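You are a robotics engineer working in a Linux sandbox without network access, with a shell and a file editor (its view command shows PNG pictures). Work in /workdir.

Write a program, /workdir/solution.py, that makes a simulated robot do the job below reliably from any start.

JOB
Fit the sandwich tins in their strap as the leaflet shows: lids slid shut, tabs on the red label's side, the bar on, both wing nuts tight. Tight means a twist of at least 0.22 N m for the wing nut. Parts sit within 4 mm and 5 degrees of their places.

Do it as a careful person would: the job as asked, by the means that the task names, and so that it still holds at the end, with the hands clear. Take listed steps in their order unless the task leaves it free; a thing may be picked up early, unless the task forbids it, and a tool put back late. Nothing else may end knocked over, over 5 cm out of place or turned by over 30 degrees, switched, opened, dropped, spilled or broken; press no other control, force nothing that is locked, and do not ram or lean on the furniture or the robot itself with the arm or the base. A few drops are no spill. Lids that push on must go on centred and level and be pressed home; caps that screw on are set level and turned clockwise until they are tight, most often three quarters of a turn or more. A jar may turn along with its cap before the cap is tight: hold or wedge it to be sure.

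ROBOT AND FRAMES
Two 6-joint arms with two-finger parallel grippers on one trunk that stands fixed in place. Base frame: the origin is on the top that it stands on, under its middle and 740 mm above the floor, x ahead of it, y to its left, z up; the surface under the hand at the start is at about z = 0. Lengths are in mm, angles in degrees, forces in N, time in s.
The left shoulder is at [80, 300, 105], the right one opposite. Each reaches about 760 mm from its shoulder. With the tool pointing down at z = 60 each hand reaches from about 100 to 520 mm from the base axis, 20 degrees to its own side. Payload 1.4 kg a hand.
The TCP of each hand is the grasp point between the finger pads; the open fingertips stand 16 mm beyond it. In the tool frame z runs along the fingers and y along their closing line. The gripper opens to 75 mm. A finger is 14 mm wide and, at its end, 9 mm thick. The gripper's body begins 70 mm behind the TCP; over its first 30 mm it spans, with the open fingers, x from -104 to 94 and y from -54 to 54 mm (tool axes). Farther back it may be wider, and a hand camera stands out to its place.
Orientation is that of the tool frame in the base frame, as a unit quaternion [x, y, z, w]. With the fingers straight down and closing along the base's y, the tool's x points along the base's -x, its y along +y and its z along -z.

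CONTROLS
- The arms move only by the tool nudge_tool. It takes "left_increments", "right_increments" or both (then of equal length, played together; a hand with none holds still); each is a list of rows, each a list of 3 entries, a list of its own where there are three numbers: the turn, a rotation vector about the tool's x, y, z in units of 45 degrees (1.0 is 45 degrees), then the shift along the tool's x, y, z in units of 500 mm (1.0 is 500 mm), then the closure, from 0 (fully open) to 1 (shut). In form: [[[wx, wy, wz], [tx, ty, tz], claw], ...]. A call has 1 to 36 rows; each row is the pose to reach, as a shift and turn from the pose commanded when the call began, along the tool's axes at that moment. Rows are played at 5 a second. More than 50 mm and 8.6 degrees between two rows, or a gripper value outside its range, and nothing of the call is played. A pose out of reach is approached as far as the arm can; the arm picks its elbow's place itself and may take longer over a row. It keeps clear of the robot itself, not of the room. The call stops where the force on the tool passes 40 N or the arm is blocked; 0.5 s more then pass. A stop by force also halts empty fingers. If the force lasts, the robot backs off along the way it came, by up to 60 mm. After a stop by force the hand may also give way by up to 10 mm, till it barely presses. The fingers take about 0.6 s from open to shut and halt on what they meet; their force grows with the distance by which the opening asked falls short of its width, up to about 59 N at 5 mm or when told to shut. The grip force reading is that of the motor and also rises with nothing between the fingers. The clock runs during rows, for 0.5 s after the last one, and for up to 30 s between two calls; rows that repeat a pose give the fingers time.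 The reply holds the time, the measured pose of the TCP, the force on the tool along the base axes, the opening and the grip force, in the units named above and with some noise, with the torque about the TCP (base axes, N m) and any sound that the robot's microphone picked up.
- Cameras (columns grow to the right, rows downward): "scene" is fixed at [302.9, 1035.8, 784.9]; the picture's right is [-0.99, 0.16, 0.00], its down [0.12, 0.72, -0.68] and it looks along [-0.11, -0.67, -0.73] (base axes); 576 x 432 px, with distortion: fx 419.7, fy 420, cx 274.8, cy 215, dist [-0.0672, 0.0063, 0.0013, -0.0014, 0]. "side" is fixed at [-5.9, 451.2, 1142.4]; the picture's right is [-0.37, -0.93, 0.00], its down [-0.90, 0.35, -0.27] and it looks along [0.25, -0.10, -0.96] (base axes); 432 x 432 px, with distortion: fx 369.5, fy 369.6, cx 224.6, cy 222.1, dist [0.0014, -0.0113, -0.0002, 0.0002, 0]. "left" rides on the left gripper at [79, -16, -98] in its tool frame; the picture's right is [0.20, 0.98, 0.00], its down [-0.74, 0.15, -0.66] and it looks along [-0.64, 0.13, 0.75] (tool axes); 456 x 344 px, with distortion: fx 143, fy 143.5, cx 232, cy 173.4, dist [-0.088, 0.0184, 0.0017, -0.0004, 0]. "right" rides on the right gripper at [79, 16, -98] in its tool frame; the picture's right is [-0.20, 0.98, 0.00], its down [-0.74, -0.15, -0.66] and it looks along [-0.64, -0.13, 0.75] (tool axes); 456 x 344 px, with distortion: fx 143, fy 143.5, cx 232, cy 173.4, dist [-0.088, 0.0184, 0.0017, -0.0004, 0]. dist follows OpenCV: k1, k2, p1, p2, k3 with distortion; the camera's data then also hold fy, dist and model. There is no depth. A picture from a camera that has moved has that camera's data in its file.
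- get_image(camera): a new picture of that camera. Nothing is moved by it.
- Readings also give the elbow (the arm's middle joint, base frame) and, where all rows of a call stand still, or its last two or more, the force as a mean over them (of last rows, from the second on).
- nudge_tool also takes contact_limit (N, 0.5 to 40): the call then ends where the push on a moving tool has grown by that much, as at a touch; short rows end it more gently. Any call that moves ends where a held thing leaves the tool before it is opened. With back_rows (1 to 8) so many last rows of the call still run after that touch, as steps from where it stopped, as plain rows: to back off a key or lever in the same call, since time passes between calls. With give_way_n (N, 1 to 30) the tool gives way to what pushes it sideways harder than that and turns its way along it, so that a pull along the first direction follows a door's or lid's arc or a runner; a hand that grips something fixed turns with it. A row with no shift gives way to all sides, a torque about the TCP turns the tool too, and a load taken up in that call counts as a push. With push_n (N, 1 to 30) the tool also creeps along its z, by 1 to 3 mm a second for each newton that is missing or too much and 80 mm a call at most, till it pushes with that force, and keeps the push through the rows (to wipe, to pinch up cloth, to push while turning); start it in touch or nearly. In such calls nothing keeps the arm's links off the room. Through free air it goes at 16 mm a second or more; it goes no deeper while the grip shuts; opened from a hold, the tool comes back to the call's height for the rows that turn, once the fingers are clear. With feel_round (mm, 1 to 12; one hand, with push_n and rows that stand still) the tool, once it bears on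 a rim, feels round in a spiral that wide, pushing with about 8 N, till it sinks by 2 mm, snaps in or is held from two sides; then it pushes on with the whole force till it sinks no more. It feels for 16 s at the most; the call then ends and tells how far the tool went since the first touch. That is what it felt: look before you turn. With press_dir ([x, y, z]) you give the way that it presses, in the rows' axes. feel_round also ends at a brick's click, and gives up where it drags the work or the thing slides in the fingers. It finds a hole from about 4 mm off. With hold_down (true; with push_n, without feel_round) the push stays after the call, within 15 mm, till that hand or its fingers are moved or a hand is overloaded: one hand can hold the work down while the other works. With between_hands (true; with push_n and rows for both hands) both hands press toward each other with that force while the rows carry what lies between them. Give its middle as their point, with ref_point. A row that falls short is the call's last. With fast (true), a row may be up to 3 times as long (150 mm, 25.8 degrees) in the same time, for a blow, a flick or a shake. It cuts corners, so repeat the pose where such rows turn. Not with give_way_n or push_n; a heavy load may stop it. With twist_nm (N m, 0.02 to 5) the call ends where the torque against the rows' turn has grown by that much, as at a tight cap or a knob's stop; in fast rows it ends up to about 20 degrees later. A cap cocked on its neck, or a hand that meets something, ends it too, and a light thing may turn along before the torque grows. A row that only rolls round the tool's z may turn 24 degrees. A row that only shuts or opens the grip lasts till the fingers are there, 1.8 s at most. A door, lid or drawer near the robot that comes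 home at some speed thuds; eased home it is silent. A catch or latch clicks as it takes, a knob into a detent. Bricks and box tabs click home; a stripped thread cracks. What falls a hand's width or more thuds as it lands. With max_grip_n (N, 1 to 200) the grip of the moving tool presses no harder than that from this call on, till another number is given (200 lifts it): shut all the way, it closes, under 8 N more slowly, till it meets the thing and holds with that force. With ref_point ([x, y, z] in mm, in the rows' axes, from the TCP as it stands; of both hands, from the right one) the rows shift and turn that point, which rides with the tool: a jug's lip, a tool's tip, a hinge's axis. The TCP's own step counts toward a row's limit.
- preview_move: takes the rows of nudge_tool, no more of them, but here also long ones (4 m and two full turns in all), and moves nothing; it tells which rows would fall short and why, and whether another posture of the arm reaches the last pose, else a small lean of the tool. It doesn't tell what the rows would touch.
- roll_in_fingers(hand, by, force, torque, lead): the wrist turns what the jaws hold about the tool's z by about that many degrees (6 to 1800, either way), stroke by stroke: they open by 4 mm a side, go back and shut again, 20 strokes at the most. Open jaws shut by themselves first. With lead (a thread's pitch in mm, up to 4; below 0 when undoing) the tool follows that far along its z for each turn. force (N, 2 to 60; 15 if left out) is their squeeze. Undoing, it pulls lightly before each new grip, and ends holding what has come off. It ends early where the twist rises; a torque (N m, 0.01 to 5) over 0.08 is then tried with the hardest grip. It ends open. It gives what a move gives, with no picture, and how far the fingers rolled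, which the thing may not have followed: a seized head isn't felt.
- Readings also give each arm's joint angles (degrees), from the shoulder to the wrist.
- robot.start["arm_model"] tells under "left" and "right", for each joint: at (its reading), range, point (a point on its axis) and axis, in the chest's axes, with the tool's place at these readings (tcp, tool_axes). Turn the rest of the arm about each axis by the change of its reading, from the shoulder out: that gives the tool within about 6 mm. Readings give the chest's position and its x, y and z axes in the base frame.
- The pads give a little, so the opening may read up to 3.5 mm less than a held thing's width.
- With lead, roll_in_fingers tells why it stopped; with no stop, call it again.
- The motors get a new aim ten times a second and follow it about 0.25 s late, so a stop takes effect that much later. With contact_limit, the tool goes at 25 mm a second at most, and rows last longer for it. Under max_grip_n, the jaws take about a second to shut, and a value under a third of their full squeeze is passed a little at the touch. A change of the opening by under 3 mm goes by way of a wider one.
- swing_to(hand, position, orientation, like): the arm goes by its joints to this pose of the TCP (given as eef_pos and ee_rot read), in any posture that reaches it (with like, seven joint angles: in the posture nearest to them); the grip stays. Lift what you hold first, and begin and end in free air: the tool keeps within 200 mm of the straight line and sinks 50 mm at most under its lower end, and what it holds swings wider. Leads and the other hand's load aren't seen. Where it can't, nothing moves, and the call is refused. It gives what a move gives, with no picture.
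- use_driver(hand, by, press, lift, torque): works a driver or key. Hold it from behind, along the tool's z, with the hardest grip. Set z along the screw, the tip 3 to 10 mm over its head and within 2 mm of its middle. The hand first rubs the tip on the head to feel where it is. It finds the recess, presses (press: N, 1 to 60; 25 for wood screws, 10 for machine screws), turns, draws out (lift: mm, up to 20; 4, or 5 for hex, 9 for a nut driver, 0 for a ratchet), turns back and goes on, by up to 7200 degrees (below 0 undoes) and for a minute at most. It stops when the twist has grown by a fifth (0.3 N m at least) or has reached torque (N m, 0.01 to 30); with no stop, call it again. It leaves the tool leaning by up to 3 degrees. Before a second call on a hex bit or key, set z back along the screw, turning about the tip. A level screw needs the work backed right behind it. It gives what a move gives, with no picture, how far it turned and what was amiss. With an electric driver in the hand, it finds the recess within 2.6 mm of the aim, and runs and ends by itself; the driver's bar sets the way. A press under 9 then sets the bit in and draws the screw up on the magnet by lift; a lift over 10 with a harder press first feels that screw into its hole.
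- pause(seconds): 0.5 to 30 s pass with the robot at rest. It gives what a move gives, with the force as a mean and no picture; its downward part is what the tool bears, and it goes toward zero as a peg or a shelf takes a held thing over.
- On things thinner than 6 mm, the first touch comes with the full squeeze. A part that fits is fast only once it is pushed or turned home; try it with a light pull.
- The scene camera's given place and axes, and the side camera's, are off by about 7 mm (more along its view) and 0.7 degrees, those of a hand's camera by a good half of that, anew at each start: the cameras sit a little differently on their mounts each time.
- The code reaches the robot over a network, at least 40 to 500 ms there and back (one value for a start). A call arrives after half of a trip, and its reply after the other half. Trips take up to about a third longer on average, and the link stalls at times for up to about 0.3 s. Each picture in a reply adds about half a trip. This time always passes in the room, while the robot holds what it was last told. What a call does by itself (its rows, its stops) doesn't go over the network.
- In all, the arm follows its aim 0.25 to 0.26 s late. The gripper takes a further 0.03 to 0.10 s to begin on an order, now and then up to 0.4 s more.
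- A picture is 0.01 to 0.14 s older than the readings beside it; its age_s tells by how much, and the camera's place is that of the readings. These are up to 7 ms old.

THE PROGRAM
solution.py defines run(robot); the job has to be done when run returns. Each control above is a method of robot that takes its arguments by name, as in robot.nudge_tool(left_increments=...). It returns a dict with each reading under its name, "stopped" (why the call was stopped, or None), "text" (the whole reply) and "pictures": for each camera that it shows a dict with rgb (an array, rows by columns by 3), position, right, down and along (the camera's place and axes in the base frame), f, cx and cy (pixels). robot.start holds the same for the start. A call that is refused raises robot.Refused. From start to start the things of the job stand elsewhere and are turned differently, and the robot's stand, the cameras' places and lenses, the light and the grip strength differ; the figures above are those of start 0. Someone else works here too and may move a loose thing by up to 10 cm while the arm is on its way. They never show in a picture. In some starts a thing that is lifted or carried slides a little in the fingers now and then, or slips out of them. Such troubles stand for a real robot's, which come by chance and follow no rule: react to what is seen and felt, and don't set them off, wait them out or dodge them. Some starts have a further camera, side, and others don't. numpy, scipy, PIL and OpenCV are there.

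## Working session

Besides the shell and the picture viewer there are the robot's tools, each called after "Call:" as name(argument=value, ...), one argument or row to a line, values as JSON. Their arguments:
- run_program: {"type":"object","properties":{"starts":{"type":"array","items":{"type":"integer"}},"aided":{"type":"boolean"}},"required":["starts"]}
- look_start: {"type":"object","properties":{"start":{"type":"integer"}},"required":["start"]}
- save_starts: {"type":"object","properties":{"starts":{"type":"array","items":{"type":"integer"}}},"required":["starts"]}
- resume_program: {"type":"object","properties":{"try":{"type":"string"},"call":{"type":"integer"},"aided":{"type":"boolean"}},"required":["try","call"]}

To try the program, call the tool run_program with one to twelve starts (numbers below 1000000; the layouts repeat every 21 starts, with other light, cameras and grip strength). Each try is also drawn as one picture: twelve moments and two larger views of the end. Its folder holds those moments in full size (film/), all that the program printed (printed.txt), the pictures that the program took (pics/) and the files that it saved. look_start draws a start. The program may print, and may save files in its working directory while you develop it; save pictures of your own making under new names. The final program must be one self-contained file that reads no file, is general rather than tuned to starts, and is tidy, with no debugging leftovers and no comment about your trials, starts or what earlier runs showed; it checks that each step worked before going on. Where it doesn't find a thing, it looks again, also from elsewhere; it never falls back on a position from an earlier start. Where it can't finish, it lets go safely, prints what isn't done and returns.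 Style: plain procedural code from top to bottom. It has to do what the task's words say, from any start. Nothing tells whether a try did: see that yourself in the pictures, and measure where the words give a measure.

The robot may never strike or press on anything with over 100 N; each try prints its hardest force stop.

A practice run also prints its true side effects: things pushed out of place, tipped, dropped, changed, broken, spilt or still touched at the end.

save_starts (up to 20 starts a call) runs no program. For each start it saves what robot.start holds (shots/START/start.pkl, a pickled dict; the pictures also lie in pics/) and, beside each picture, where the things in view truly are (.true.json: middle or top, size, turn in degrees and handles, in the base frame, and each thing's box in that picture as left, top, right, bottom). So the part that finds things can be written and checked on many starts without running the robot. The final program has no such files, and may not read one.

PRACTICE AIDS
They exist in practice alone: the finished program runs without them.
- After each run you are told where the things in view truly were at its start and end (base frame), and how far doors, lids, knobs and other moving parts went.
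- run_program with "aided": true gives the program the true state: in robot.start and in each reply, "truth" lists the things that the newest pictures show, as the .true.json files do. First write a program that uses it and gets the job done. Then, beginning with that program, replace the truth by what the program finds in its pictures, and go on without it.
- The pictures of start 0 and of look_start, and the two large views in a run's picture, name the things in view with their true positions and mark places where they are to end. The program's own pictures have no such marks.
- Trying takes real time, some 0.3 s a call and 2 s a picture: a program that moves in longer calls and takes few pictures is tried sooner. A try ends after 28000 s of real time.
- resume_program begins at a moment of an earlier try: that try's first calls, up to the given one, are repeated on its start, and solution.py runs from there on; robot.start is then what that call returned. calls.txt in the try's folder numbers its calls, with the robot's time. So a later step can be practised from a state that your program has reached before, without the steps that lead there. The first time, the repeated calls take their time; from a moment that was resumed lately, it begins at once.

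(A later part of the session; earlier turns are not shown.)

```bash
cd /workdir; cat src/a_base.py src/b_see.py
```

```text
"""Fit four sandwich tins in their strap: tins, sliding lids, locking bar, wing nuts.

The left arm does the work and its hand camera does the seeing. Models of the parts are
fitted to the edges in each picture, and one Kalman filter keeps the poses of all parts
together with the errors of the arm's readings. Lengths are in mm, angles in degrees,
poses are 4 x 4 matrices. The strap, the tins and the lids share their axes: x is the way
that a lid slides on (away from the red label), y runs along the strap and z is up.
"""
from contextlib import suppress
from functools import lru_cache
from heapq import heappop, heappush
from itertools import product

import cv2
import numpy as np
from scipy.spatial import ConvexHull
from scipy.spatial.transform import Rotation

S = {}  # what is known during a run: the robot, its readings, the things and their errors


# ---------------------------------------------------------------- poses

X, Y, Z = 0, 1, 2


def shift(x=0.0, y=0.0, z=0.0):
    pose = np.eye(4)
    pose[:3, 3] = x, y, z
    return pose


def turn(axis, angle):
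    pose = np.eye(4)
    i, j = (axis + 1) % 3, (axis + 2) % 3
    pose[i, i] = pose[j, j] = np.cos(np.radians(angle))
    pose[j, i] = np.sin(np.radians(angle))
    pose[i, j] = -pose[j, i]
    return pose


def frame(position, axes):
    pose = shift(*position)
    pose[:3, :3] = axes
    return pose


def inverse(pose):
    return frame(-pose[:3, :3].T @ pose[:3, 3], pose[:3, :3].T)


def carry(pose, points):
    return np.asarray(points, float) @ pose[:3, :3].T + pose[:3, 3]


def twist(step):
    """The pose made of a shift (first three numbers) and a rotation vector (last three)."""
    return frame(step[:3], Rotation.from_rotvec(np.radians(step[3:])).as_matrix())


def step_between(a, b):
    """The twist that leads from pose a to pose b, in the axes of a."""
    pose = inverse(a) @ b
    return np.r_[pose[:3, 3], np.degrees(Rotation.from_matrix(pose[:3, :3]).as_rotvec())]


def gap_between(a, b):
    step = step_between(a, b)
    return np.linalg.norm(step[:3]), np.linalg.norm(step[3:])


def adjoint(pose):
    """Takes a small twist in the axes of the pose to the axes in which the pose is given."""
    axes = pose[:3, :3]
    lever = np.radians(np.cross(pose[:3, 3], axes.T).T)
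    return np.block([[axes, lever], [np.zeros((3, 3)), axes]])


def heading(pose):
    return np.degrees(np.arctan2(pose[1, 0], pose[0, 0]))


def pointing(yaw, tilt=0.0):
    """Fingers down with the camera behind them, leaning out by tilt toward the heading yaw."""
    return turn(Z, yaw) @ turn(Y, 180 - tilt)


# ---------------------------------------------------------------- the left arm

FOOT = shift(60, 300, 0)
UPPER_ARM, FOREARM, BEND = 264.0, 252.25, 13.76
WRIST_TO_TOOL = shift(44, 0, 166.3)
HOME = shift(400, 300, 130) @ pointing(0)  # where the tool starts, and where its place is read most truly
JOINT_RANGE = np.array([[-148, -88, 22, -88, 2, -118], [173, 118, 175, 88, 178, 118]])

# The arm's unknowns: the zeros of its joints, their play, its stand (height, two leans), its sag, its elbow's gain.
ZEROS, PLAY, STAND, SAG, GAIN = slice(0, 6), slice(6, 12), slice(12, 15), slice(15, 17), 17
ARM_SPREAD = np.r_[0, 2, 2, 3, 2.5, 2.5, np.full(6, 0.2), 6, 0.4, 0.8, 0.6, 0.6, 0.01]


def links(joints):
    """Poses of the shoulder, the elbow, the wrist and the tool."""
    shoulder = FOOT @ turn(Z, -joints[0]) @ shift(20, 0, 105) @ turn(Y, joints[1])
    elbow = shoulder @ shift(z=UPPER_ARM) @ turn(Y, joints[2] - BEND)
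    wrist = elbow @ shift(z=FOREARM) @ turn(Y, joints[3] + BEND)
    tool = wrist @ shift(z=74) @ turn(X, 90 - joints[4]) @ turn(Z, -joints[5]) @ WRIST_TO_TOOL
    return shoulder, elbow, wrist, tool


def solve_joints(tool):
    """Joint angles of a faultless arm for this pose; beyond its reach, those with a straight elbow."""
    wrist = tool @ inverse(WRIST_TO_TOOL)
    azimuth = azimuth_of(wrist)
    wrist = turn(Z, -azimuth) @ inverse(FOOT) @ wrist
    side = np.degrees(np.arcsin(np.clip(wrist[1, 2], -1, 1)))
    pitch = np.degrees(np.arctan2(wrist[0, 2], wrist[2, 2])) % 360
    out = wrist[0, 3] - 20 - 74 * np.sin(np.radians(pitch))
    up = wrist[2, 3] - 105 - 74 * np.cos(np.radians(pitch))
    fold = np.arccos(np.clip((out**2 + up**2 - UPPER_ARM**2 - FOREARM**2) / (2 * UPPER_ARM * FOREARM), -1, 1))
    lean = np.degrees(np.arctan2(out, up) - np.arctan2(FOREARM * np.sin(fold), UPPER_ARM + FOREARM * np.cos(fold)))
    elbow = np.degrees(fold) + BEND
    roll = heading(turn(X, side) @ turn(Y, -pitch) @ wrist)
    return np.array([-azimuth, lean, elbow, pitch - lean - elbow, 90 + side, -roll])


def azimuth_of(pose):
    """The heading from the shoulder to a pose."""
    return np.degrees(np.arctan2(pose[Y, 3] - FOOT[Y, 3], pose[X, 3] - FOOT[X, 3]))


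def joint_errors(joints, arm):
    upper, fore = np.sin(np.radians([joints[1], joints[1] + joints[2] - BEND]))
    bent = arm[SAG] * [upper + fore - 1, fore - 1] + (0, arm[GAIN] * (joints[2] - 90))
    return arm[ZEROS] + arm[PLAY] + np.r_[0, bent, 0, 0, 0]


@lru_cache
def stand(*arm):
    """How the arm stands. Whatever its errors, they leave the tool's place at home as it is read."""
    arm, home = np.array(arm), solve_joints(HOME)
    height, roll, pitch = arm[STAND]
    lean = FOOT @ turn(X, roll) @ turn(Y, pitch) @ inverse(FOOT)
    miss = HOME - lean @ links(home + joint_errors(home, arm) - arm[PLAY])[3]
    return shift(*miss[:2, 3], height) @ lean


def tool_at(joints, arm=None):
    """Where the tool truly is when the joints read so."""
    arm = S["arm"] if arm is None else arm
    return stand(*arm) @ links(joints + joint_errors(joints, arm))[3]


def joints_for(tool):
    """What the joints read when the tool truly has this pose."""
    true = solve_joints(inverse(stand(*S["arm"])) @ tool)
    return true - joint_errors(true - S["arm"][ZEROS], S["arm"])


def joint_room(tool):
    """Degrees left to the nearest end of a joint's range; below zero the pose is out of reach.
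    Those of the elbow count for less, since a nearly straight arm feels forces badly."""
    joints = joints_for(tool)
    return min(((joints - JOINT_RANGE[0]) / (1, 1, 3, 1, 1, 1)).min(), (JOINT_RANGE[1] - joints).min())


# ---------------------------------------------------------------- shapes

WOOD, DARK, RED, BRASS, GREY, BLUE, STEEL, BLACK = range(8)
POCKETS = (-123, -41, 41, 123)
STUDS = (-180, 180)
STUD_TOP, POST_TOP, BAR_THICKNESS = 77.0, 52.4, 8.0
NUT_SEAT, THREAD_START = POST_TOP + BAR_THICKNESS, STUD_TOP - 9.5
TIN_SEAT, TIN_HEIGHT, LID_SEAT, REST_TOP = 2.0, 48.0, 43.3, 14.0

# The ways in which a nut lies once it has fallen over, with its top toward x: on either wing or on both.
SIDES = [shift(z=height) @ turn(Y, pitch) @ turn(Z, roll) @ shift(z=-10)
         for height, pitch, roll in ((7, 93, -19), (7, 93, 19), (6.2, 117, 0))]

# Which way brightness, redness and blueness change across an edge from one paint to another.
CONTRAST = np.zeros((8, 8, 3))
for darker, lighter, change in [
        (DARK, WOOD, (1, .5, -.5)), (BLACK, WOOD, (1, .5, -.5)), (GREY, WOOD, (0, .6, -1)), (DARK, GREY, (1, 0, 0)),
        (WOOD, RED, (-.3, 1, 0)), (DARK, RED, (0, 1, 0)), (GREY, RED, (-.3, 1, 0)),
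        (WOOD, BRASS, (-.4, .3, -1)), (DARK, BRASS, (0, .5, -1)), (GREY, BRASS, (-.3, .5, -1)),
        (WOOD, BLUE, (-.5, -1, 1)), (DARK, BLUE, (0, -1, 1)), (GREY, BLUE, (-.5, -1, 1)), (BRASS, BLUE, (0, -1, 1))]:
    CONTRAST[darker, lighter] = change
    CONTRAST[lighter, darker] = np.negative(change)


def box(x0, x1, y0, y1, z0, z1):
    return list(product((x0, x1), (y0, y1), (z0, z1)))


def rod(y, *rings):
    angles = np.radians(np.arange(0, 360, 22.5))
    return [(radius * np.cos(a), y + radius * np.sin(a), z) for radius, z in rings for a in angles]


def rounded(length, width, z):
    return [(a * (length - u), b * (width - v), z)
            for a, b in product((-1, 1), repeat=2) for u, v in ((0, 2.8), (.85, .85), (2.8, 0))]


def make_shape(pieces, spacing=1.5):
    """Convex pieces (corners, paint) as solids, with points strung along all of their edges."""
    solids, strung = [], []
    for corners, paint in pieces:
        corners = np.array(corners, float)
        hull = ConvexHull(corners)
        middle, planes = corners.mean(0), np.unique(hull.equations.round(6), axis=0)
        paints = np.where((paint == GREY) & (planes[:, 2] < .9), STEEL, paint)  # its sides mirror the table
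        solids.append(dict(planes=planes, paints=paints, middle=middle,
                           radius=np.linalg.norm(corners - middle, axis=1).max()))
        for face, corner in product(range(len(hull.simplices)), range(3)):
            other = hull.neighbors[face, corner]
            normals = hull.equations[[face, other], :3]
            if other > face and normals[0] @ normals[1] < .99999:
                a, b = corners[np.delete(hull.simplices[face], corner)]
                count = int(np.ceil(np.linalg.norm(b - a) / spacing))
                points = a + np.outer(np.arange(count) + .5, b - a) / count
                strung.append(np.c_[points, np.tile(np.r_[(b - a) / count, normals.ravel()], (count, 1))])
    points, along, normal_a, normal_b = np.split(np.vstack(strung), 4, axis=1)
    return dict(solids=solids, points=points, along=along, normals=(normal_a, normal_b))


def strap_pieces():
    pieces = [(box(-53.8, -49.6, -45, 45, 2.5, 23.4), RED)]
    for s in (-1, 1):
        pieces += [(box(s * 49.9, s * 52.7, -192, 192, 0, 22.7), DARK),
                   (box(s * 21.7, s * 38.3, -192, 192, 0, TIN_SEAT), DARK),
                   (box(-49.9, 49.9, s * 168.1, s * 192, 2, 6), DARK),
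                   (rod(s * 180, (6.9, 3), (6.9, POST_TOP)), DARK),
                   (rod(s * 180, (2.6, 50), (2.6, 75), (1.7, STUD_TOP)), STEEL)]
        pieces += [(box(-49.9, 49.9, y + s * 24, y + s * 26.6, 2, 19.9), DARK) for y in POCKETS]
    return pieces


def tin_pieces():
    pieces = [(rounded(47.3, 21.3, 0) + rounded(48.3, 22.3, 1.5) + rounded(50, 24.5, TIN_HEIGHT), BRASS)]
    for s in (-1, 1):
        lip = product((-1, 1), ((50, 23), (50, 26), (43, 28)), (45.5, TIN_HEIGHT))
        pieces.append(([(a * x, s * y, z) for a, (x, y), z in lip], BRASS))
    return pieces


def lid_pieces():
    pieces = [(box(-52, 50, -30.5, 30.5, 5.2, 7.5), GREY),
              (box(-47.3, -19.9, -1.9, 1.9, 6.5, 21) + box(-43.3, -23.9, -1.9, 1.9, 21, 25), RED),
              (box(-52, -50, -20, 20, 0, 6.2), GREY)]
    return pieces + [(box(-50, 40, s * 25.1, s * 30.5, 0, 6.2), GREY) for s in (-1, 1)]


def nut_pieces():
    wing = ((6, .5), (17.5, 10), (17.5, 18.4), (15, 21), (9, 18), (6, 8))
    wings = [([(x, s * y, z) for x in (-1.9, 1.9) for y, z in wing], STEEL) for s in (-1, 1)]
    return wings + [(rod(0, (7.5, 0), (6.8, 10)), GREY)]


def finger_pieces(width):
    pieces = []
    for s in (-1, 1):
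        tip, knee, root, foot = (
            box(x0, x1, s * (width / 2 + y0), s * (width / 2 + y1), z, z) for x0, x1, y0, y1, z in (
                (-6.7, 6.5, 0, 2.3, 16), (-28.9, 6.5, .6, 7, -10.3), (-66.6, 5.6, 3.4, 25.3, -52.7),
                (-66.6, 5.6, 4, 22.8, -61.8)))
        pieces += [(tip + knee, BLACK), (knee + root + foot, BLACK)]
    return pieces + [(box(-45, 5.6, width / 2 - 34, width / 2 + 23.5, -68, -61.8), BLACK)]


SHAPES = dict(
    strap=make_shape(strap_pieces()), tin=make_shape(tin_pieces()), lid=make_shape(lid_pieces()),
    bar=make_shape([(box(-10.8, 10.8, -192, 192, 0, BAR_THICKNESS), BLUE)]), nut=make_shape(nut_pieces(), 1),
    gripper=make_shape([(box(-104, 6, -50, 50, -160, -66), BLACK)], 5))


# ---------------------------------------------------------------- the things and their errors

COUNTS = dict(strap=1, leaflet=1, tin=4, lid=4, bar=1, nut=2)
ON_TABLE = np.array([1, 1, 0, 0, 0, .6])  # the ways in which a thing that stands can be off
CREEP = .15 * ON_TABLE  # how far it may have gone from one picture to the next


def set_up(robot):
    kinds = ["camera"] + [kind for kind, count in COUNTS.items() for _ in range(count)]
    things = [dict(kind=kind, parent=None, pose=None, drift=np.zeros(6), fit=None, done=False, failed=[],
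                   errors=slice(len(ARM_SPREAD) + 6 * i, len(ARM_SPREAD) + 6 * i + 6)) for i, kind in enumerate(kinds)]
    S.clear()
    S.update(robot=robot, hand=dict(kind="hand"), camera=things[0], strap=things[1], things=things[1:], grip=0.0,
             arm=np.zeros(len(ARM_SPREAD)), spread=np.diag(np.r_[ARM_SPREAD, np.zeros(6 * len(things))] ** 2))
    note_reply(robot.start)
    S.update(looked_from=S["joints"], aim=S["joints"], way=np.zeros(6), rests=[], mounts=[])
    put(S["camera"], S["hand"], given_mount(robot.start["pictures"]["left"]), (3, 3, 3, .4, .4, .4))


def read_pose(reply, hand="left"):
    return frame(reply[hand + "_eef_pos"], Rotation.from_quat(reply[hand + "_ee_rot"]).as_matrix())


def given_pose(picture):
    axes = np.transpose([picture["right"], picture["down"], picture["along"]])
    return frame(picture["position"], Rotation.from_matrix(axes).as_matrix())


def given_mount(picture):
    """Where the robot takes its camera to be on the tool, as a mean over all pictures up to this one."""
    S["mounts"].append(step_between(read_pose(S["reply"]), given_pose(picture)))
    return twist(np.median(S["mounts"], axis=0))


def note_reply(reply):
    S.update(reply=reply, joints=solve_joints(read_pose(reply)), width=reply["left_grip_width"])


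def root(thing):
    """The thing that stands on the table or is held and that carries this one."""
    return thing if thing["parent"] is None or thing["parent"] is S["hand"] else root(thing["parent"])


def known(*kinds):
    return [t for t in S["things"] if root(t)["pose"] is not None and (not kinds or t["kind"] in kinds)]


def family(thing):
    return [t for t in known() if root(t) is thing]


def put(thing, parent, pose, spread, drift=0.0):
    """Note that a thing sits so on its parent (None is the table), give or take the spread."""
    errors = thing["errors"]
    thing.update(parent=parent, pose=pose, drift=np.zeros(6) + drift)
    S["spread"][errors, :] = S["spread"][:, errors] = 0
    doubt(thing, spread)


def doubt(thing, spread):
    """Widen a thing's spread. It is given in the tool's axes if it is held, in the table's if it is loose,
    and else in its own."""
    pose = thing["pose"]
    if not is_held(thing):
        pose = np.eye(4) if thing["parent"] else frame((0, 0, 0), pose[:3, :3])
    axes = adjoint(inverse(pose))
    S["spread"][thing["errors"], thing["errors"]] += axes @ np.diag(np.square(spread, dtype=float)) @ axes.T


def is_held(thing):
    return thing["parent"] is S["hand"] and thing is not S["camera"]


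def place_of(thing):
    if thing is None:
        return np.eye(4)
    if thing is S["hand"]:
        return tool_at(S["joints"])
    return place_of(thing["parent"]) @ thing["pose"]


def is_upright(thing):
    """Whether a loose thing stands as it should on the table, or on the bar's rest."""
    return np.allclose(place_of(thing)[2], (0, 0, 1, REST_TOP * (thing["kind"] == "bar")), atol=.05)


def is_toppled(pose):
    return pose[Z, Z] < .5


def sway(thing):
    """The twist of a thing, in the table's axes, for each of the filter's unknowns."""
    rates = np.zeros((6, len(S["spread"])))
    if thing is S["hand"]:
        back = inverse(place_of(thing))
        for i, change in enumerate(np.eye(len(ARM_SPREAD)) * 1e-3):
            moved = tool_at(S["joints"], S["arm"] + change) @ back
            rates[:, i] = np.r_[moved[:3, 3], np.degrees(moved[[2, 0, 1], [1, 2, 0]])] * 1e3
    elif thing is not None:
        rates += sway(thing["parent"])
        rates[:, thing["errors"]] += adjoint(place_of(thing))
    return rates


def correct(change):
    S["arm"] = S["arm"] + change[:len(ARM_SPREAD)]
    for thing in [S["camera"]] + known():
        thing["pose"] = thing["pose"] @ twist(change[thing["errors"]])


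def forget_play():
    """The joints' play changes as the arm moves."""
    kept = np.ones(len(S["spread"]))
    kept[PLAY] = .85 * np.exp(-np.abs(S["joints"] - S["looked_from"]).max() / 20)
    S["arm"] = S["arm"] * kept[:len(ARM_SPREAD)]
    S["spread"] = S["spread"] * np.outer(kept, kept)
    S["spread"][PLAY, PLAY] += np.diag((1 - kept[PLAY] ** 2) * ARM_SPREAD[PLAY] ** 2)
    S["looked_from"] = S["joints"]


# ---------------------------------------------------------------- fitting shapes to pictures

FIT_STAGES = ((12, (7, 5, 3.5, 2.5)), (6, (2.5, 1.8, 1.2)), (3, (1, .7)))  # px: reach, then blurs
GOOD_FIT = dict(strap=.55, tin=.55, lid=.55, bar=.55, nut=.46)  # the share of its edges that must show
CLEAR_FIT = dict(strap=.55, tin=.65, lid=.65, bar=.72, nut=.58)  # the same, for a thing at a new place
ENOUGH_EDGE = 8


def take_picture():
    picture = dict(S["robot"].get_image(camera="left")["pictures"]["left"])
    colours = cv2.cvtColor(np.float32(picture["rgb"]) / 255, cv2.COLOR_RGB2YCrCb) * np.float32([255, 400, 400])
    S["joints"] = solve_joints(given_pose(picture) @ inverse(given_mount(picture)))
    picture.update(joints=S["joints"], fingers=make_shape(finger_pieces(S["width"]), 1),
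                   colours=cv2.GaussianBlur(colours, (0, 0), .5))
    return picture


def project(picture, points):
    k1, k2, p1, p2 = picture["dist"][:4]
    depth = np.maximum(points[..., 2], 1.0)
    x, y = points[..., 0] / depth, points[..., 1] / depth
    r2 = x * x + y * y
    radial = 1 + k1 * r2 + k2 * r2 * r2
    return np.stack([picture["f"] * (x * radial + 2 * p1 * x * y + p2 * (r2 + 2 * x * x)) + picture["cx"],
                     picture["fy"] * (y * radial + 2 * p2 * x * y + p1 * (r2 + 2 * y * y)) + picture["cy"]], -1)


def in_picture(picture, points, border=4):
    pixels = project(picture, points)
    limit = np.array(picture["rgb"].shape[1::-1]) - 1 - border
    return (points[..., 2] > 10) & ((pixels > border) & (pixels < limit)).all(-1)


def cast_rays(scene, rays):
    """Depth, paint and surface normal of what unit rays from the camera meet first."""
    depth, paint, normal = np.full(len(rays), 1e4), np.zeros(len(rays), int), np.zeros((len(rays), 3))
    for shape, pose in scene:
        eye = inverse(pose)[:3, 3]
        for solid in shape["solids"]:
            middle = carry(pose, solid["middle"])
            tangent = middle @ middle - solid["radius"] ** 2
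            near = np.flatnonzero(rays @ middle > (np.sqrt(tangent) if tangent > 0 else -1e9))
            normals = solid["planes"][:, :3] @ pose[:3, :3].T
            slope = rays[near] @ normals.T + 1e-12
            meets = -(solid["planes"] @ np.r_[eye, 1]) / slope
            entries = np.where(slope < 0, meets, -1e9)
            entry = entries.max(1)
            hit = (0 < entry) & (entry < np.where(slope > 0, meets, 1e9).min(1)) & (entry < depth[near])
            face = entries[hit].argmax(1)
            depth[near[hit]], paint[near[hit]], normal[near[hit]] = entry[hit], solid["paints"][face], normals[face]
    return depth, paint, normal


def outline(picture, shape, pose):
    """Points about 3 px apart on the edges that face the camera, and their directions, in its axes."""
    to_eye = inverse(pose)[:3, 3] - shape["points"]
    a, b = shape["normals"]
    faces_a, faces_b = (to_eye * a).sum(1) > 0, (to_eye * b).sum(1) > 0
    shown = (faces_a != faces_b) | (faces_a & ((a * b).sum(1) < .6))
    points, along = carry(pose, shape["points"][shown]), shape["along"][shown] @ pose[:3, :3].T
    inside = in_picture(picture, points)
    points, along = points[inside], along[inside]
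    run = np.cumsum(np.linalg.norm(project(picture, points + along) - project(picture, points), axis=1))
    chosen = np.diff(run // 3, prepend=0) > 0
    return points[chosen], along[chosen]


def expected_edges(picture, things):
    """The edge points of these things that nothing hides, with what should show on their two sides."""
    view = inverse(place_of(S["camera"]))
    hand = view @ place_of(S["hand"])
    parts = {id(t): (SHAPES[t["kind"]], view @ place_of(t)) for t in known(*SHAPES)}
    parts[id(S["hand"])] = (picture["fingers"], hand)
    outlines = [outline(picture, *parts[id(t)]) for t in things]
    owner = np.repeat(np.arange(len(things)), [len(points) for points, _ in outlines])
    points, along = (np.vstack(part) for part in zip(*outlines))
    pixels = project(picture, points)
    tangent = project(picture, points + .01 * along) - pixels
    across = tangent[:, ::-1] * (-1, 1) / np.linalg.norm(tangent, axis=1, keepdims=True)
    sideways = np.cross(points, along)
    sideways /= np.linalg.norm(sideways, axis=1, keepdims=True)
    gain = ((project(picture, points + .01 * sideways) - pixels) * across).sum(1, keepdims=True) / .01
    rays = np.vstack([points + offset * sideways / gain for offset in (-2.5, -.15, .15, 2.5)])
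    scene = list(parts.values()) + [(SHAPES["gripper"], hand)]
    depth, paint, normal = cast_rays(scene, rays / np.linalg.norm(rays, axis=1, keepdims=True))
    depth, paint, normal = depth.reshape(4, -1), paint.reshape(4, -1), normal.reshape(4, -1, 3)
    changes = (paint[1:] != paint[:-1]) | ((paint[1:] != WOOD) & ((normal[1:] * normal[:-1]).sum(2) < .6))
    distance = np.linalg.norm(points, axis=1)
    seen = changes[1] & (np.abs(depth[1:3].min(0) - distance) < .6 + .008 * distance)
    weight = np.where(paint[1] != paint[2], 1, .25) * np.where(changes[0] | changes[2], .4, 1)
    rates = np.c_[sideways * gain, np.radians(np.cross(points, sideways * gain))]
    edges = dict(owner=owner, pixels=pixels, across=across, rates=rates, weight=weight,
                 contrast=CONTRAST[paint[1], paint[2]])
    return {name: values[seen] for name, values in edges.items()}


def search_edges(picture, edges, reach):
    """Offsets and credit of the three strongest edges that the picture shows across each expected one."""
    offsets = np.arange(-reach - 1, reach + 1.1, .5)
    profile = 0
    for sidestep in (-1, 0, 1):
        start = edges["pixels"] + sidestep * edges["across"][:, ::-1] * (1, -1)
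        path = np.float32(start[:, None] + offsets[:, None] * edges["across"][:, None])
        profile = profile + cv2.remap(picture["colours"], path, None, cv2.INTER_CUBIC, None, cv2.BORDER_REPLICATE) / 3
    change = profile[:, 2:] - profile[:, :-2]
    size = np.linalg.norm(change, axis=2) * np.where((change * edges["contrast"][:, None]).sum(2) >= 0, 1, .1)
    before, here, after = size[:, :-2], size[:, 1:-1], size[:, 2:]
    strength = np.where((here > before) & (here >= after), here, 0)
    place = offsets[2:-2] + .25 * (before - after) / np.minimum(before - 2 * here + after, -1e-6)
    best = np.argsort(-strength, 1)[:, :3]
    place, strength = np.take_along_axis(place, best, 1), np.take_along_axis(strength, best, 1)
    credit = np.minimum(strength / 12, 1) ** 2 * np.sqrt(strength / (strength[:, :1] + 1e-6))
    return np.clip(place, -reach, reach), credit


def fit_shapes(picture, things):
    """Correct the filter by the edges of these things. Gives the share of each one's edges that was
    found, or None for a thing that hardly shows."""
    prior, total = S["spread"], np.zeros(len(S["spread"]))
    for reach, blurs in FIT_STAGES:
        edges = expected_edges(picture, things)
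        if not len(edges["owner"]):
            return [None] * len(things)
        place, credit = search_edges(picture, edges, reach)
        to_view, camera = adjoint(inverse(place_of(S["camera"]))), sway(S["camera"])
        rates = np.zeros((len(place), len(total)))
        for i, thing in enumerate(things):
            own = edges["owner"] == i
            rates[own] = edges["rates"][own] @ (to_view @ (sway(thing) - camera))
        unsure = np.maximum(1.5 * np.sqrt(np.abs(((rates @ prior) * rates).sum(1))), .7)
        change = np.zeros(len(total))
        for blur in np.repeat(blurs, 3):
            blur = np.minimum(blur, unsure)
            miss = place - (rates @ change)[:, None]
            likely = credit * np.exp(-.5 * (miss / blur[:, None]) ** 2)
            found = edges["weight"] * likely.sum(1) / (likely.sum(1) + .15)
            weighted = rates.T * (found / (2 * blur) ** 2)
            after = np.linalg.solve(np.eye(len(total)) + prior @ (weighted @ rates), prior)
            target = (likely * miss).sum(1) / (likely.sum(1) + 1e-9) + rates @ (total + change)
            change = after @ (weighted @ target) - total
        correct(change)
        total += change
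    S["spread"] = (after + after.T) / 2
    expected, found = (np.bincount(edges["owner"], w, len(things)) for w in (edges["weight"], found))
    return [f / e if e >= ENOUGH_EDGE else None for f, e in zip(found, expected)]


def remember():
    return S["arm"], S["spread"].copy(), [dict(t) for t in [S["camera"]] + S["things"]]


def recall(memory):
    S.update(arm=memory[0], spread=memory[1].copy())
    for thing, before in zip([S["camera"]] + S["things"], memory[2]):
        thing.update(before)


def match(picture, things=None):
    """Fit the things to a picture, leaving out those that are not where they are expected.
    Each one's "fit" then tells the share of its edges that was found, or is None if it hardly shows."""
    S["joints"] = picture["joints"]
    forget_play()
    things = things or known(*SHAPES)
    for thing in things:
        doubt(thing, thing["drift"])
    memory, shares = remember(), []
    while things:
        fits = list(zip(things, fit_shapes(picture, things)))
        shares += fits
        spare = [(t, share - GOOD_FIT[t["kind"]]) for t, share in fits if share is not None]
        worst = min([margin for _, margin in spare], default=0)
        if worst >= 0:
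            break
        things = [t for t, margin in spare if margin > min(worst + .15, 0)]
        recall(memory)
    for thing, share in shares:
        thing["fit"] = share


def share_found(thing):
    """The mean fit of a thing and of what it carries."""
    return np.mean([t["fit"] for t in family(thing) or [thing] if t["fit"] is not None] or [0])


def fits(thing):
    return share_found(thing) >= GOOD_FIT[thing["kind"]]


def is_astray(thing):
    """Whether a thing should show in the last picture and clearly does not."""
    return thing["fit"] is not None and share_found(thing) < GOOD_FIT[thing["kind"]] - .12
```

```bash
cd /workdir; cat src/d_room.py src/e_move.py
```

```text
# ---------------------------------------------------------------- room to move

# What the hand must not touch, as boxes (x0, x1, y0, y1, z0, z1) in the axes of each thing.
BOXES = dict(
    strap=[(-54, 53, -192, 192, 0, 23)] + [(-r, r, y - r, y + r, 0, top)
                                           for y in STUDS for r, top in ((7, POST_TOP), (3, STUD_TOP))],
    tin=[(-50, 50, y, y + 6, 0, TIN_HEIGHT) for y in (-28, 22)] + [(x, x + 3, -24, 24, 0, TIN_HEIGHT)
                                                                   for x in (-50, 47)],
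    lid=[(-52, 50, -30.5, 30.5, 0, 7.5), (-47, -20, -2, 2, 0, 25)],
    bar=[(-11, 11, -192, 192, 0, BAR_THICKNESS)],
    nut=[(-7.5, 7.5, -7.5, 7.5, 0, 10), (-2, 2, -17.5, 17.5, 0, 21)])
LEAFLET_LEAN, LEAFLET_BOX = 22, (-10, 200, -225, 225, 0, 305)
REST_BOXES = [(-25, 25, y - 10, y + 10, -REST_TOP, 0) for y in (-110, 110)]  # the blocks under the bar
ROBOT_BOXES = [(turn(Z, angle), (-55, 55, -23, 23, 0, 130)) for angle in (0, 45, 90, 135)]  # the trunk's foot
ROBOT_BOXES += [(np.eye(4), limits) for limits in (
    (-200, 35, -35, 35, 130, 600),  # the trunk
    (0, 130, -370, -240, 0, 500), (100, 400, -460, -260, 130, 500),  # the parked right arm
    (24, 96, 200, 400, 0, 5), (24, 96, -400, -200, 0, 5))]  # the arms' foot plates
TURRET_BOX, UPPER_ARM_BOX = (-45, 60, -45, 45, 0, 140), (-25, 25, -25, 25, 0, UPPER_ARM)

# The undersides of a finger, which widens in steps, and of its rack: how far they reach along -x and y, and their z.
FINGER_STEPS = ((7, 0, 9, 16), (33, 0, 11.5, 6.5), (53, 0, 20, -11.5), (81, 0, 26.5, -31.5), (98, 0, 28, -45.5),
                (83, -36, -9, -47))
FINGER_POINTS = np.array([(x, y, z) for out, y0, y1, z in FINGER_STEPS for x in np.linspace(-out, 7, 2 + out // 9)
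                          for y in np.linspace(y0, y1, 2 + int(y1 - y0) // 10)])
HAND_BALLS = np.array([(x, y, -74, 16) for x in range(-92, 1, 15) for y in (-42, -21, 0, 21, 42)]  # the body
                      + [(-44, 0, z, 44) for z in (-110, -140, -170)]  # its motor
                      + [(79, -16, -102, 26), (55, -12, -120, 22), (25, -6, -130, 22)])  # the camera
WRIST_BALLS = np.array(list(product((-82, -60, -38), (-17, 0, 17), (56, 76, 96), [15])))  # a motor that stands out


def obstacles(without=None):
    """Poses and limits of the boxes of all that stands about."""
    boxes = ROBOT_BOXES + list(product(S["rests"], REST_BOXES))
    boxes += [(place_of(t) @ turn(Y, LEAFLET_LEAN), LEAFLET_BOX) for t in known("leaflet")]
    return boxes + [(place_of(t), limits) for t in known(*BOXES) for limits in BOXES[t["kind"]]
                    if t is not without and not is_held(t)]


def distances(points, boxes):
    """How far each point lies from the nearest box."""
    poses, limits = (np.array(part, float) for part in zip(*boxes))
    local = (points - poses[:, None, :3, 3]) @ poses[:, :3, :3]
    beyond = np.maximum(limits[:, None, 0::2] - local, local - limits[:, None, 1::2])
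    return (np.linalg.norm(np.maximum(beyond, 0), axis=2) + np.minimum(beyond.max(2), 0)).min(0)


def body_points(kind):
    return SHAPES[kind]["points"][::5]


def finger_points(opening):
    return np.vstack([(FINGER_POINTS + (0, opening / 2, 0)) * (1, side, 1) for side in (-1, 1)])


def clearance(tool, opening, boxes, load=None):
    """The smallest gap between the boxes and the hand, the wrist or the points of a load in the tool's axes.
    Only the fingers and the load may come down to the table."""
    joints = solve_joints(tool)
    shoulder, elbow, wrist, _ = links(joints)
    points = carry(tool, finger_points(opening) if load is None else np.vstack([finger_points(opening), load]))
    bulk = [np.c_[carry(pose, b[:, :3]), b[:, 3]] for pose, b in ((tool, HAND_BALLS), (wrist, WRIST_BALLS))]
    balls = np.vstack([np.c_[points, np.zeros(len(points))]] + bulk)
    own = [(FOOT @ turn(Z, -joints[0]), TURRET_BOX), (shoulder, UPPER_ARM_BOX)]
    arm = np.vstack([carry(wrist, [(0, 0, 0), (0, 0, 74)]), carry(elbow, [(0, 0, z) for z in (0, 80, 160)])])
    return min((distances(balls[:, :3], boxes + own) - balls[:, 3]).min(), distances(arm, boxes).min() - 50,
               (balls[len(points):, 2] - balls[len(points):, 3]).min(), 4 * points[:, 2].min() + 6)


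def awkwardness(tools, opening, boxes):
    """A cost for coming near the joints' limits or the boxes in any of these poses; infinite if too near."""
    room = min(joint_room(tool) for tool in tools)
    if room < 0:
        return np.inf
    gap = min(clearance(tool, opening, boxes) for tool in tools)
    return np.inf if gap < 0 else 2 * max(0, 8 - room) + 3 * max(0, 5 - gap) ** 2


# ---------------------------------------------------------------- ways to hold things

FULL_OPENING = 75.0
TILTS, SKEWS = (0, -10, 10, -20, 20, 30, 40, 50, 58), (0, -10, 10, -20, 20)


def tips_at(x, y, z, yaw, tilt):
    """The tool's pose when the lowest corner of its fingertips is z above this point."""
    corner = 6.6 * abs(np.sin(np.radians(tilt)))
    return shift(x, y, z + corner) @ pointing(yaw, tilt) @ shift(z=-16)


def grip(pose, width, cost, final=True):
    """A hold: the tool's pose on the thing before and after the fingers shut, the width between them, and the
    thing's pose on a spot where it is set down. A final one serves to fit the thing; the others only to move it."""
    return dict(pose=pose, held=pose, width=width, opening=min(max(width + 13, 24), FULL_OPENING), rest=np.eye(4),
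                cost=cost, final=final)


def pinch(x, y, z, yaw, tilt, skew, width, cost):
    """A hold on a thin wall. The fingers may come askew; the thing turns as they shut."""
    hold = grip(tips_at(x, y, z, yaw, tilt), width, cost + abs(tilt) + abs(skew), False)
    return dict(hold, pose=tips_at(x, y, z, yaw + skew, tilt), opening=24 + abs(skew) / 4)


def both_ways(grips):
    """These grips from either end of a thing that looks the same from both."""
    return grips + [dict(hold, pose=turn(Z, 180) @ hold["pose"]) for hold in grips]


def tin_grips():
    grips = [grip(shift(x, 0, TIN_HEIGHT) @ pointing(0, tilt), 56, abs(tilt) - x)
             for x, tilt in product((0, -15, -30), TILTS)]
    for side, tilt, skew in product((-1, 1), TILTS, SKEWS):
        grips += [pinch(-22, side * 25, 38, 0, tilt, skew, 6.5, 70),
                  pinch(-48.5, side * 4, 38, side * 90, tilt, skew, 3.2, 70)]
    return both_ways(grips)


def lid_grips():
    grips = []
    for tilt in TILTS + (-24, -15, -5):
        grips += [grip(tips_at(x, 0, 2, 0, tilt), 61, abs(tilt) + abs(x - 15)) for x in (15, 0, -15, 30)]
        grips += [grip(tips_at(x, 0, 2, yaw, tilt), 61, abs(tilt) + 20 + abs(x), False)
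                  for x, yaw in ((0, 180), (30, 180), (-30, 180), (-30, 0))]
        grips += [pinch(-33.5, 0, 11, yaw, tilt, skew, 3.8, 30) for yaw in (0, 180) for skew in SKEWS + (-30, 30)]
    return grips


def bar_grips():
    grips = [grip(tips_at(0, 0, -3, yaw, tilt), 21.6, abs(tilt)) for yaw in (90, -90) for tilt in TILTS[:5]]
    return grips + [dict(hold, opening=28, cost=hold["cost"] + 30) for hold in grips]


def across_wings(tilt):
    return grip(tips_at(0, 0, 6, 0, tilt), 35, abs(tilt))


def across_hub(tilt, yaw=90):
    return grip(tips_at(0, 0, 2, yaw, tilt), 14.8, abs(tilt) + abs(yaw - 90) + 20, False)


def nut_grips():
    tilts = TILTS[:7] + (-24, 45)
    return both_ways([across_wings(tilt) for tilt in tilts + (-30,)]
                     + [across_hub(tilt, yaw) for tilt in tilts for yaw in (90, 75, 105, 60, 120)]
                     + [pinch(0, 12, 11, 90, tilt, skew, 3.8, 50) for tilt in tilts for skew in SKEWS]
                     + [pinch(0, y, 11, 90, tilt, skew, 3.8, 38 + y)
                        for y, tilt, skew in product((12, 15), (-30, -36), SKEWS + (-30, 30, -40, 40))])


def righting_grips(side):
    """Holds on a nut that lies so. Where the hand can lean far enough the other way afterwards, the nut drops
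    on its base when it is let go. With the other holds it is only laid down elsewhere."""
    grips = []
    for yaw, tilt in product((0, 180), (-24, -12, 0, 12, 24, 36, 42, 47)):
        x = 4 + tilt * (-.1 if yaw else .1)
        tips = [inverse(side) @ tips_at(x, 0, .5, yaw + skew, tilt) for skew in (0, -20, 20)]
        along = inverse(side) @ tips_at(-4.5, 0, .5, yaw + 90, tilt)
        grips += [dict(grip(tips[0], 34.5, 250 + abs(tilt) + 30 * (pose is not tips[0]), False), pose=pose, opening=50,
                       rest=turn(Z, yaw) @ side) for pose in tips]
        grips.append(dict(grip(along, 12, 300 + abs(tilt), False), opening=40, rest=turn(Z, yaw) @ side))
        for tilt_after in (-43, -36, -28) if yaw else (50,):
            rest = pointing(0, tilt_after) @ inverse(tips[0])
            lean = np.degrees(np.arccos(rest[Z, Z]))
            points = np.vstack([body_points("nut"), carry(tips[0], finger_points(34.5))])
            rest[:3, 3] = 0, 0, 1 - (points @ rest[Z, :3]).min()
            if lean < 30:
                grips.append(dict(grip(tips[0], 34.5, 2 * lean + 3 * rest[Z, 3], False), rest=rest))
    return grips


GRIPS = dict(tin=tin_grips(), lid=lid_grips(), bar=bar_grips(), nut=nut_grips())
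RIGHTING_GRIPS = [righting_grips(side) for side in SIDES]


def grips_for(kind, pose):
    if kind == "nut" and is_toppled(pose):
        return RIGHTING_GRIPS[np.argmax([side[Z, :3] @ pose[Z, :3] for side in SIDES])]
    return GRIPS[kind]


# ---------------------------------------------------------------- moving

ROW_LENGTH, ROW_TURN = 35.0, 7.0
ELBOW_STEP = 1.5, 3.8  # degrees a row when straight and when bent; any faster, and the forearm lags its readings
FRICTION = np.array([.08, .14, .1, .22, .19, .27])  # degrees by which each joint trails its aim
TOUCH = 6.0  # N
STRIDE, OVER_TABLE, OVER_THINGS = 20.0, 16.0, 10.0  # of a load that is carried
BERTH = 40.0  # that it likes to give the robot itself and the leaflet


class Trouble(Exception):
    """The job cannot go on."""


def rows_from(origin, poses, grip):
    rows, rotation = [], np.zeros(3)
    for pose in poses:
        step = step_between(origin, pose)
        angle = np.linalg.norm(step[3:])
        rotation = step[3:] * (1 - 360 / angle if angle > 90 and step[3:] @ rotation < 0 else 1)
        rows.append([list(rotation / 45), list(step[:3] / 500), grip])
    return rows


def send(start, poses, hand="left", **options):
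    """Play the rows that lead from the start through these poses, up to one that falls short.
    Gives why they were stopped, or None."""
    for first in range(0, len(poses), 36):
        rows = rows_from(poses[first - 1] if first else start, poses[first:first + 36], S["grip"] * (hand == "left"))
        note_reply(S["robot"].nudge_tool(**{hand + "_increments": rows}, **options))
        if S["reply"]["stopped"] or "short by" in S["reply"]["text"]:
            break
    return S["reply"]["stopped"]


def paced(aims):
    """Poses for these joint angles, with others between them where the step would be too big for a row."""
    poses = []
    for a, b in zip([S["aim"]] + aims, aims):
        distance, angle = gap_between(links(a)[3], links(b)[3])
        elbow = abs(b[2] - a[2]) / np.interp(min(a[2], b[2]), (26, 45), ELBOW_STEP)
        count = int(max(distance / (ROW_LENGTH + 5), angle / (ROW_TURN + .6), elbow)) + 1
        poses += [links(joints)[3] for joints in np.linspace(a, b, count + 1)[1:]]
    return poses


def follow(poses, in_touch=False, **options):
    """Lead the tool truly through these poses, allowing for the joints' friction. Gives why it stopped, or None.
    What the tool falls short by is made up for in the next move, unless it is in touch."""
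    aims, goal = [], S["joints"]
    for pose in [between for a, b in zip([here()] + poses, poses) for between in straight(a, b)]:
        before, goal = goal, joints_for(pose)
        S["way"] = np.clip(S["way"] + (goal - before) / .12, -1, 1)
        aims.append(goal + FRICTION * S["way"])
    stopped = send(links(S["aim"])[3], paced(aims), **options)
    miss = S["joints"] - goal
    S["aim"] = aims[-1] + (miss if stopped else 0 if in_touch else miss - np.clip(miss / 2, -FRICTION, FRICTION))
    return stopped


def here():
    return place_of(S["hand"])


def straight(start, end, length=ROW_LENGTH):
    """Poses along a straight line, without the first."""
    step = step_between(start, end)
    distance, angle = gap_between(start, end)
    count = int(max(distance / length, angle / ROW_TURN) - 1e-6) + 1
    return [start @ twist(step * k / count) for k in range(1, count + 1)]


def swing(start, end, length=ROW_LENGTH):
    """Poses that the tool passes when all joints turn evenly, without the first."""
    first, last = joints_for(start), joints_for(end)
    count = int(np.abs(last - first).max() / ROW_TURN) + 1
    while True:
        poses = [tool_at(joints) for joints in np.linspace(first, last, count + 1)]
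        steps = np.max([gap_between(a, b) for a, b in zip(poses, poses[1:])], axis=0)
        excess = (steps / (length, ROW_TURN)).max()
        if excess <= 1:
            return poses[1:]
        count = int(count * excess) + 1


def move(goal, **options):
    return follow(straight(here(), goal, 12), **options)


def ease(goal, force=TOUCH):
    """Move slowly in a straight line. Tells whether the tool got there without a touch."""
    return not follow(straight(here(), goal, 4), contact_limit=force)


def press(goal, force):
    """Move slowly toward a pose that may lie beyond what the tool can get to."""
    follow(straight(here(), goal, 4), in_touch=True, contact_limit=force)


def set_opening(width, **options):
    S["grip"] = float(np.clip(1 - width / FULL_OPENING, 0, 1))
    send(np.eye(4), [np.eye(4)] * 4, **options)


def above(pose, height):
    """A pose higher up: straight above where the arm reaches it, else lifted at the shoulder."""
    joints = joints_for(pose)
    reach = np.linalg.norm(pose[:2, 3] - FOOT[:2, 3])
    for share in np.linspace(0, 1, 6):
        lifted = tool_at(joints - (0, np.degrees(share * height / reach), 0, 0, 0, 0))
        lifted = shift(z=(1 - share) * height) @ lifted
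        if joint_room(lifted) >= min(joint_room(pose), 4) - .5:
            break
    return lifted


def overlook(azimuth, reach=230, roll=0):
    """A pose well above everything on the table."""
    return tool_at(solve_joints(FOOT @ turn(Z, azimuth) @ shift(reach, 0, 172) @ pointing(0, 5) @ turn(Z, roll)))


def drawn_in(pose):
    """A high pose near the shoulder, with the arm turned and the wrist rolled as at this pose."""
    joints = joints_for(pose)
    return tool_at(np.r_[joints[0], joints_for(overlook(0, 260))[1:5], joints[5]])


def meets_robot(tool):
    """Whether the robot, which keeps clear of itself, would stop short of a pose close to it."""
    if min(np.linalg.norm(tool[:2, 3] - FOOT[:2, 3]), np.linalg.norm(tool[:2, 3])) > 225:
        return False
    high = np.linspace(joints_for(drawn_in(here())), joints_for(drawn_in(tool)), 4)
    poses = [links(joints)[3] for joints in (*high, joints_for(above(tool, 35)), joints_for(tool))]
    text = S["robot"].preview_move(left_increments=rows_from(links(S["aim"])[3], poses, S["grip"]))["text"]
    say('preview', text[:100])
    return "would meet" in text


def travel(goal):
    """Go to a pose in free air by the lowest route that keeps well clear of everything."""
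    start, boxes = here(), obstacles()
    load = next((carry(t["pose"], body_points(t["kind"])) for t in known() if is_held(t)), None)
    ends = [(pose[:3, 3], .7 * clearance(pose, S["width"], boxes, load)) for pose in (start, goal)]
    routes = [[start, goal]] + [[start, above(start, h), above(goal, h), goal] for h in (25, 55, 90)]
    for h in (30, 70):
        routes.append([start, above(start, h), drawn_in(start), drawn_in(goal), above(goal, h), goal])
    best = -np.inf
    for route in routes:
        spare = min(clearance(pose, S["width"], boxes, load)
                    - min(25, *(gap + .2 * np.linalg.norm(pose[:3, 3] - end) for end, gap in ends))
                    for a, b in zip(route, route[1:]) for pose in swing(a, b, 14))
        if spare > best:
            best, chosen = spare, route
        if best >= 0:
            break
    if best < 0: say('ROUTE', best, [g for _, g in ends])
    legs = [swing(a, b) for a, b in zip(chosen, chosen[1:])]
    if follow([pose for leg in legs for pose in leg + leg[-1:]]):
        move(above(here(), 40))


def cell_of(points):
    x0, x1, y0, y1 = WORK_AREA
    return np.int32((np.clip(points[:, :2], (x0, y0), (x1 - 1, y1 - 1)) - (x0, y0)) / CELL)


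def skyline(boxes):
    """How high the hand and its load have to stay over each cell of the work area."""
    heights = np.full(cells(WORK_AREA)[0].shape, OVER_TABLE, np.float32)
    for pose, limits in boxes:
        corners, layer = carry(pose, box(*limits)), np.zeros_like(heights)
        cv2.fillConvexPoly(layer, cv2.convexHull(cell_of(corners))[..., ::-1].copy(), corners[:, 2].max() + OVER_THINGS)
        heights = np.maximum(heights, layer)
    return cv2.dilate(heights, cv2.getStructuringElement(cv2.MORPH_ELLIPSE, (9, 9)))


def low_path(start, goal, boxes, load):
    """Poses a stride apart that keep a load low and, where they can, over bare table. None if there is no way."""
    tall = [(pose, limits) for pose, limits in boxes if limits[5] > 100]
    heights = skyline([(pose, limits) for pose, limits in boxes if limits[5] <= 100])
    span = goal[:2, 3] - start[:2, 3]
    count = int(np.linalg.norm(span) / STRIDE) + 1
    strides = np.array([span / count, span[::-1] * (-1, 1) * STRIDE / np.linalg.norm(span)])
    turns = [tool_at(joints)[:3, :3] for joints in np.linspace(joints_for(start), joints_for(goal), 41)]
    points = np.vstack([load, finger_points(S["width"]), HAND_BALLS[:, :3]])
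    radii = np.r_[np.zeros(len(points) - len(HAND_BALLS)), HAND_BALLS[:, 3]]
    least_room = min(3, joint_room(start), joint_room(goal)) - 1
    least_gap = min(14, *(clearance(pose, S["width"], tall, load) for pose in (start, goal))) - 4
    queue, paths = [(0.0, 0, 0, ())], {(): []}
    while queue:
        cost, i, j, previous = heappop(queue)
        if (i, j) in paths or not (-6 < i < count + 6 and abs(j) < 10):
            continue
        share = np.hypot(i, j) / (np.hypot(i, j) + np.hypot(count - i, j))
        pose = frame(np.r_[start[:2, 3] + (i, j) @ strides, 0], turns[round(40 * share)])
        placed = carry(pose, points)
        under = heights[tuple(cell_of(placed).T)]
        pose[2, 3] = (under + radii - placed[:, 2]).max()
        fall = pose[2, 3] + placed[:len(load), 2].min()
        paths[i, j] = paths[previous] + [pose]
        if joint_room(pose) > least_room and (gap := clearance(pose, S["width"], tall, load)) > least_gap:
            if (i, j) == (count, 0):
                return paths[i, j]
            risk = (fall / OVER_TABLE) ** 2 + 4 * np.mean(under[:len(load)] > OVER_TABLE) + max(BERTH - gap, 0) ** 2 / 9
            for di, dj in product((-1, 0, 1), repeat=2):
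                heappush(queue, (cost + np.hypot(di, dj) * risk, i + di, j + dj, (i, j)))
    return None


def carry_low(thing, goal):
    """Take the held thing to a pose of the tool by a way on which a fall would do little harm."""
    start, boxes, load = here(), obstacles(), carry(thing["pose"], body_points(thing["kind"]))
    path = np.linalg.norm((goal - start)[:2, 3]) > 2 * STRIDE and low_path(start, goal, boxes, load)
    if not path:
        say('NO LOW PATH', np.linalg.norm((goal - start)[:2, 3]))
        return travel(goal)
    route = [above(start, max(path[0][2, 3], path[1][2, 3], start[2, 3]) - start[2, 3])]
    for three in zip(path, path[1:], path[2:]):
        places = np.array(three)[:, :3, 3]
        route.append(frame(np.r_[places[:, :2].mean(0), places[:, 2].max()], three[1][:3, :3]))
    route += [above(goal, max(path[-1][2, 3], path[-2][2, 3], goal[2, 3]) - goal[2, 3]), goal]
    gaps = [clearance(pose, S["width"], boxes, load) for a, b in zip(route, route[1:]) for pose in straight(a, b, 14)]
    say('carry', thing['kind'], len(path), round(min(gaps)), [round(carry(p, load)[:, 2].min()) for p in route[::2]])
    if min(gaps) < min(9, gaps[0], gaps[-1]) - 2:
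        travel(goal)
    elif follow(route):
        move(above(here(), 40))


def park_right_arm():
    start = read_pose(S["reply"], "right")
    send(start, straight(start, shift(60, -300, 190) @ turn(Z, -15) @ shift(230) @ pointing(0, 10)), hand="right")
```

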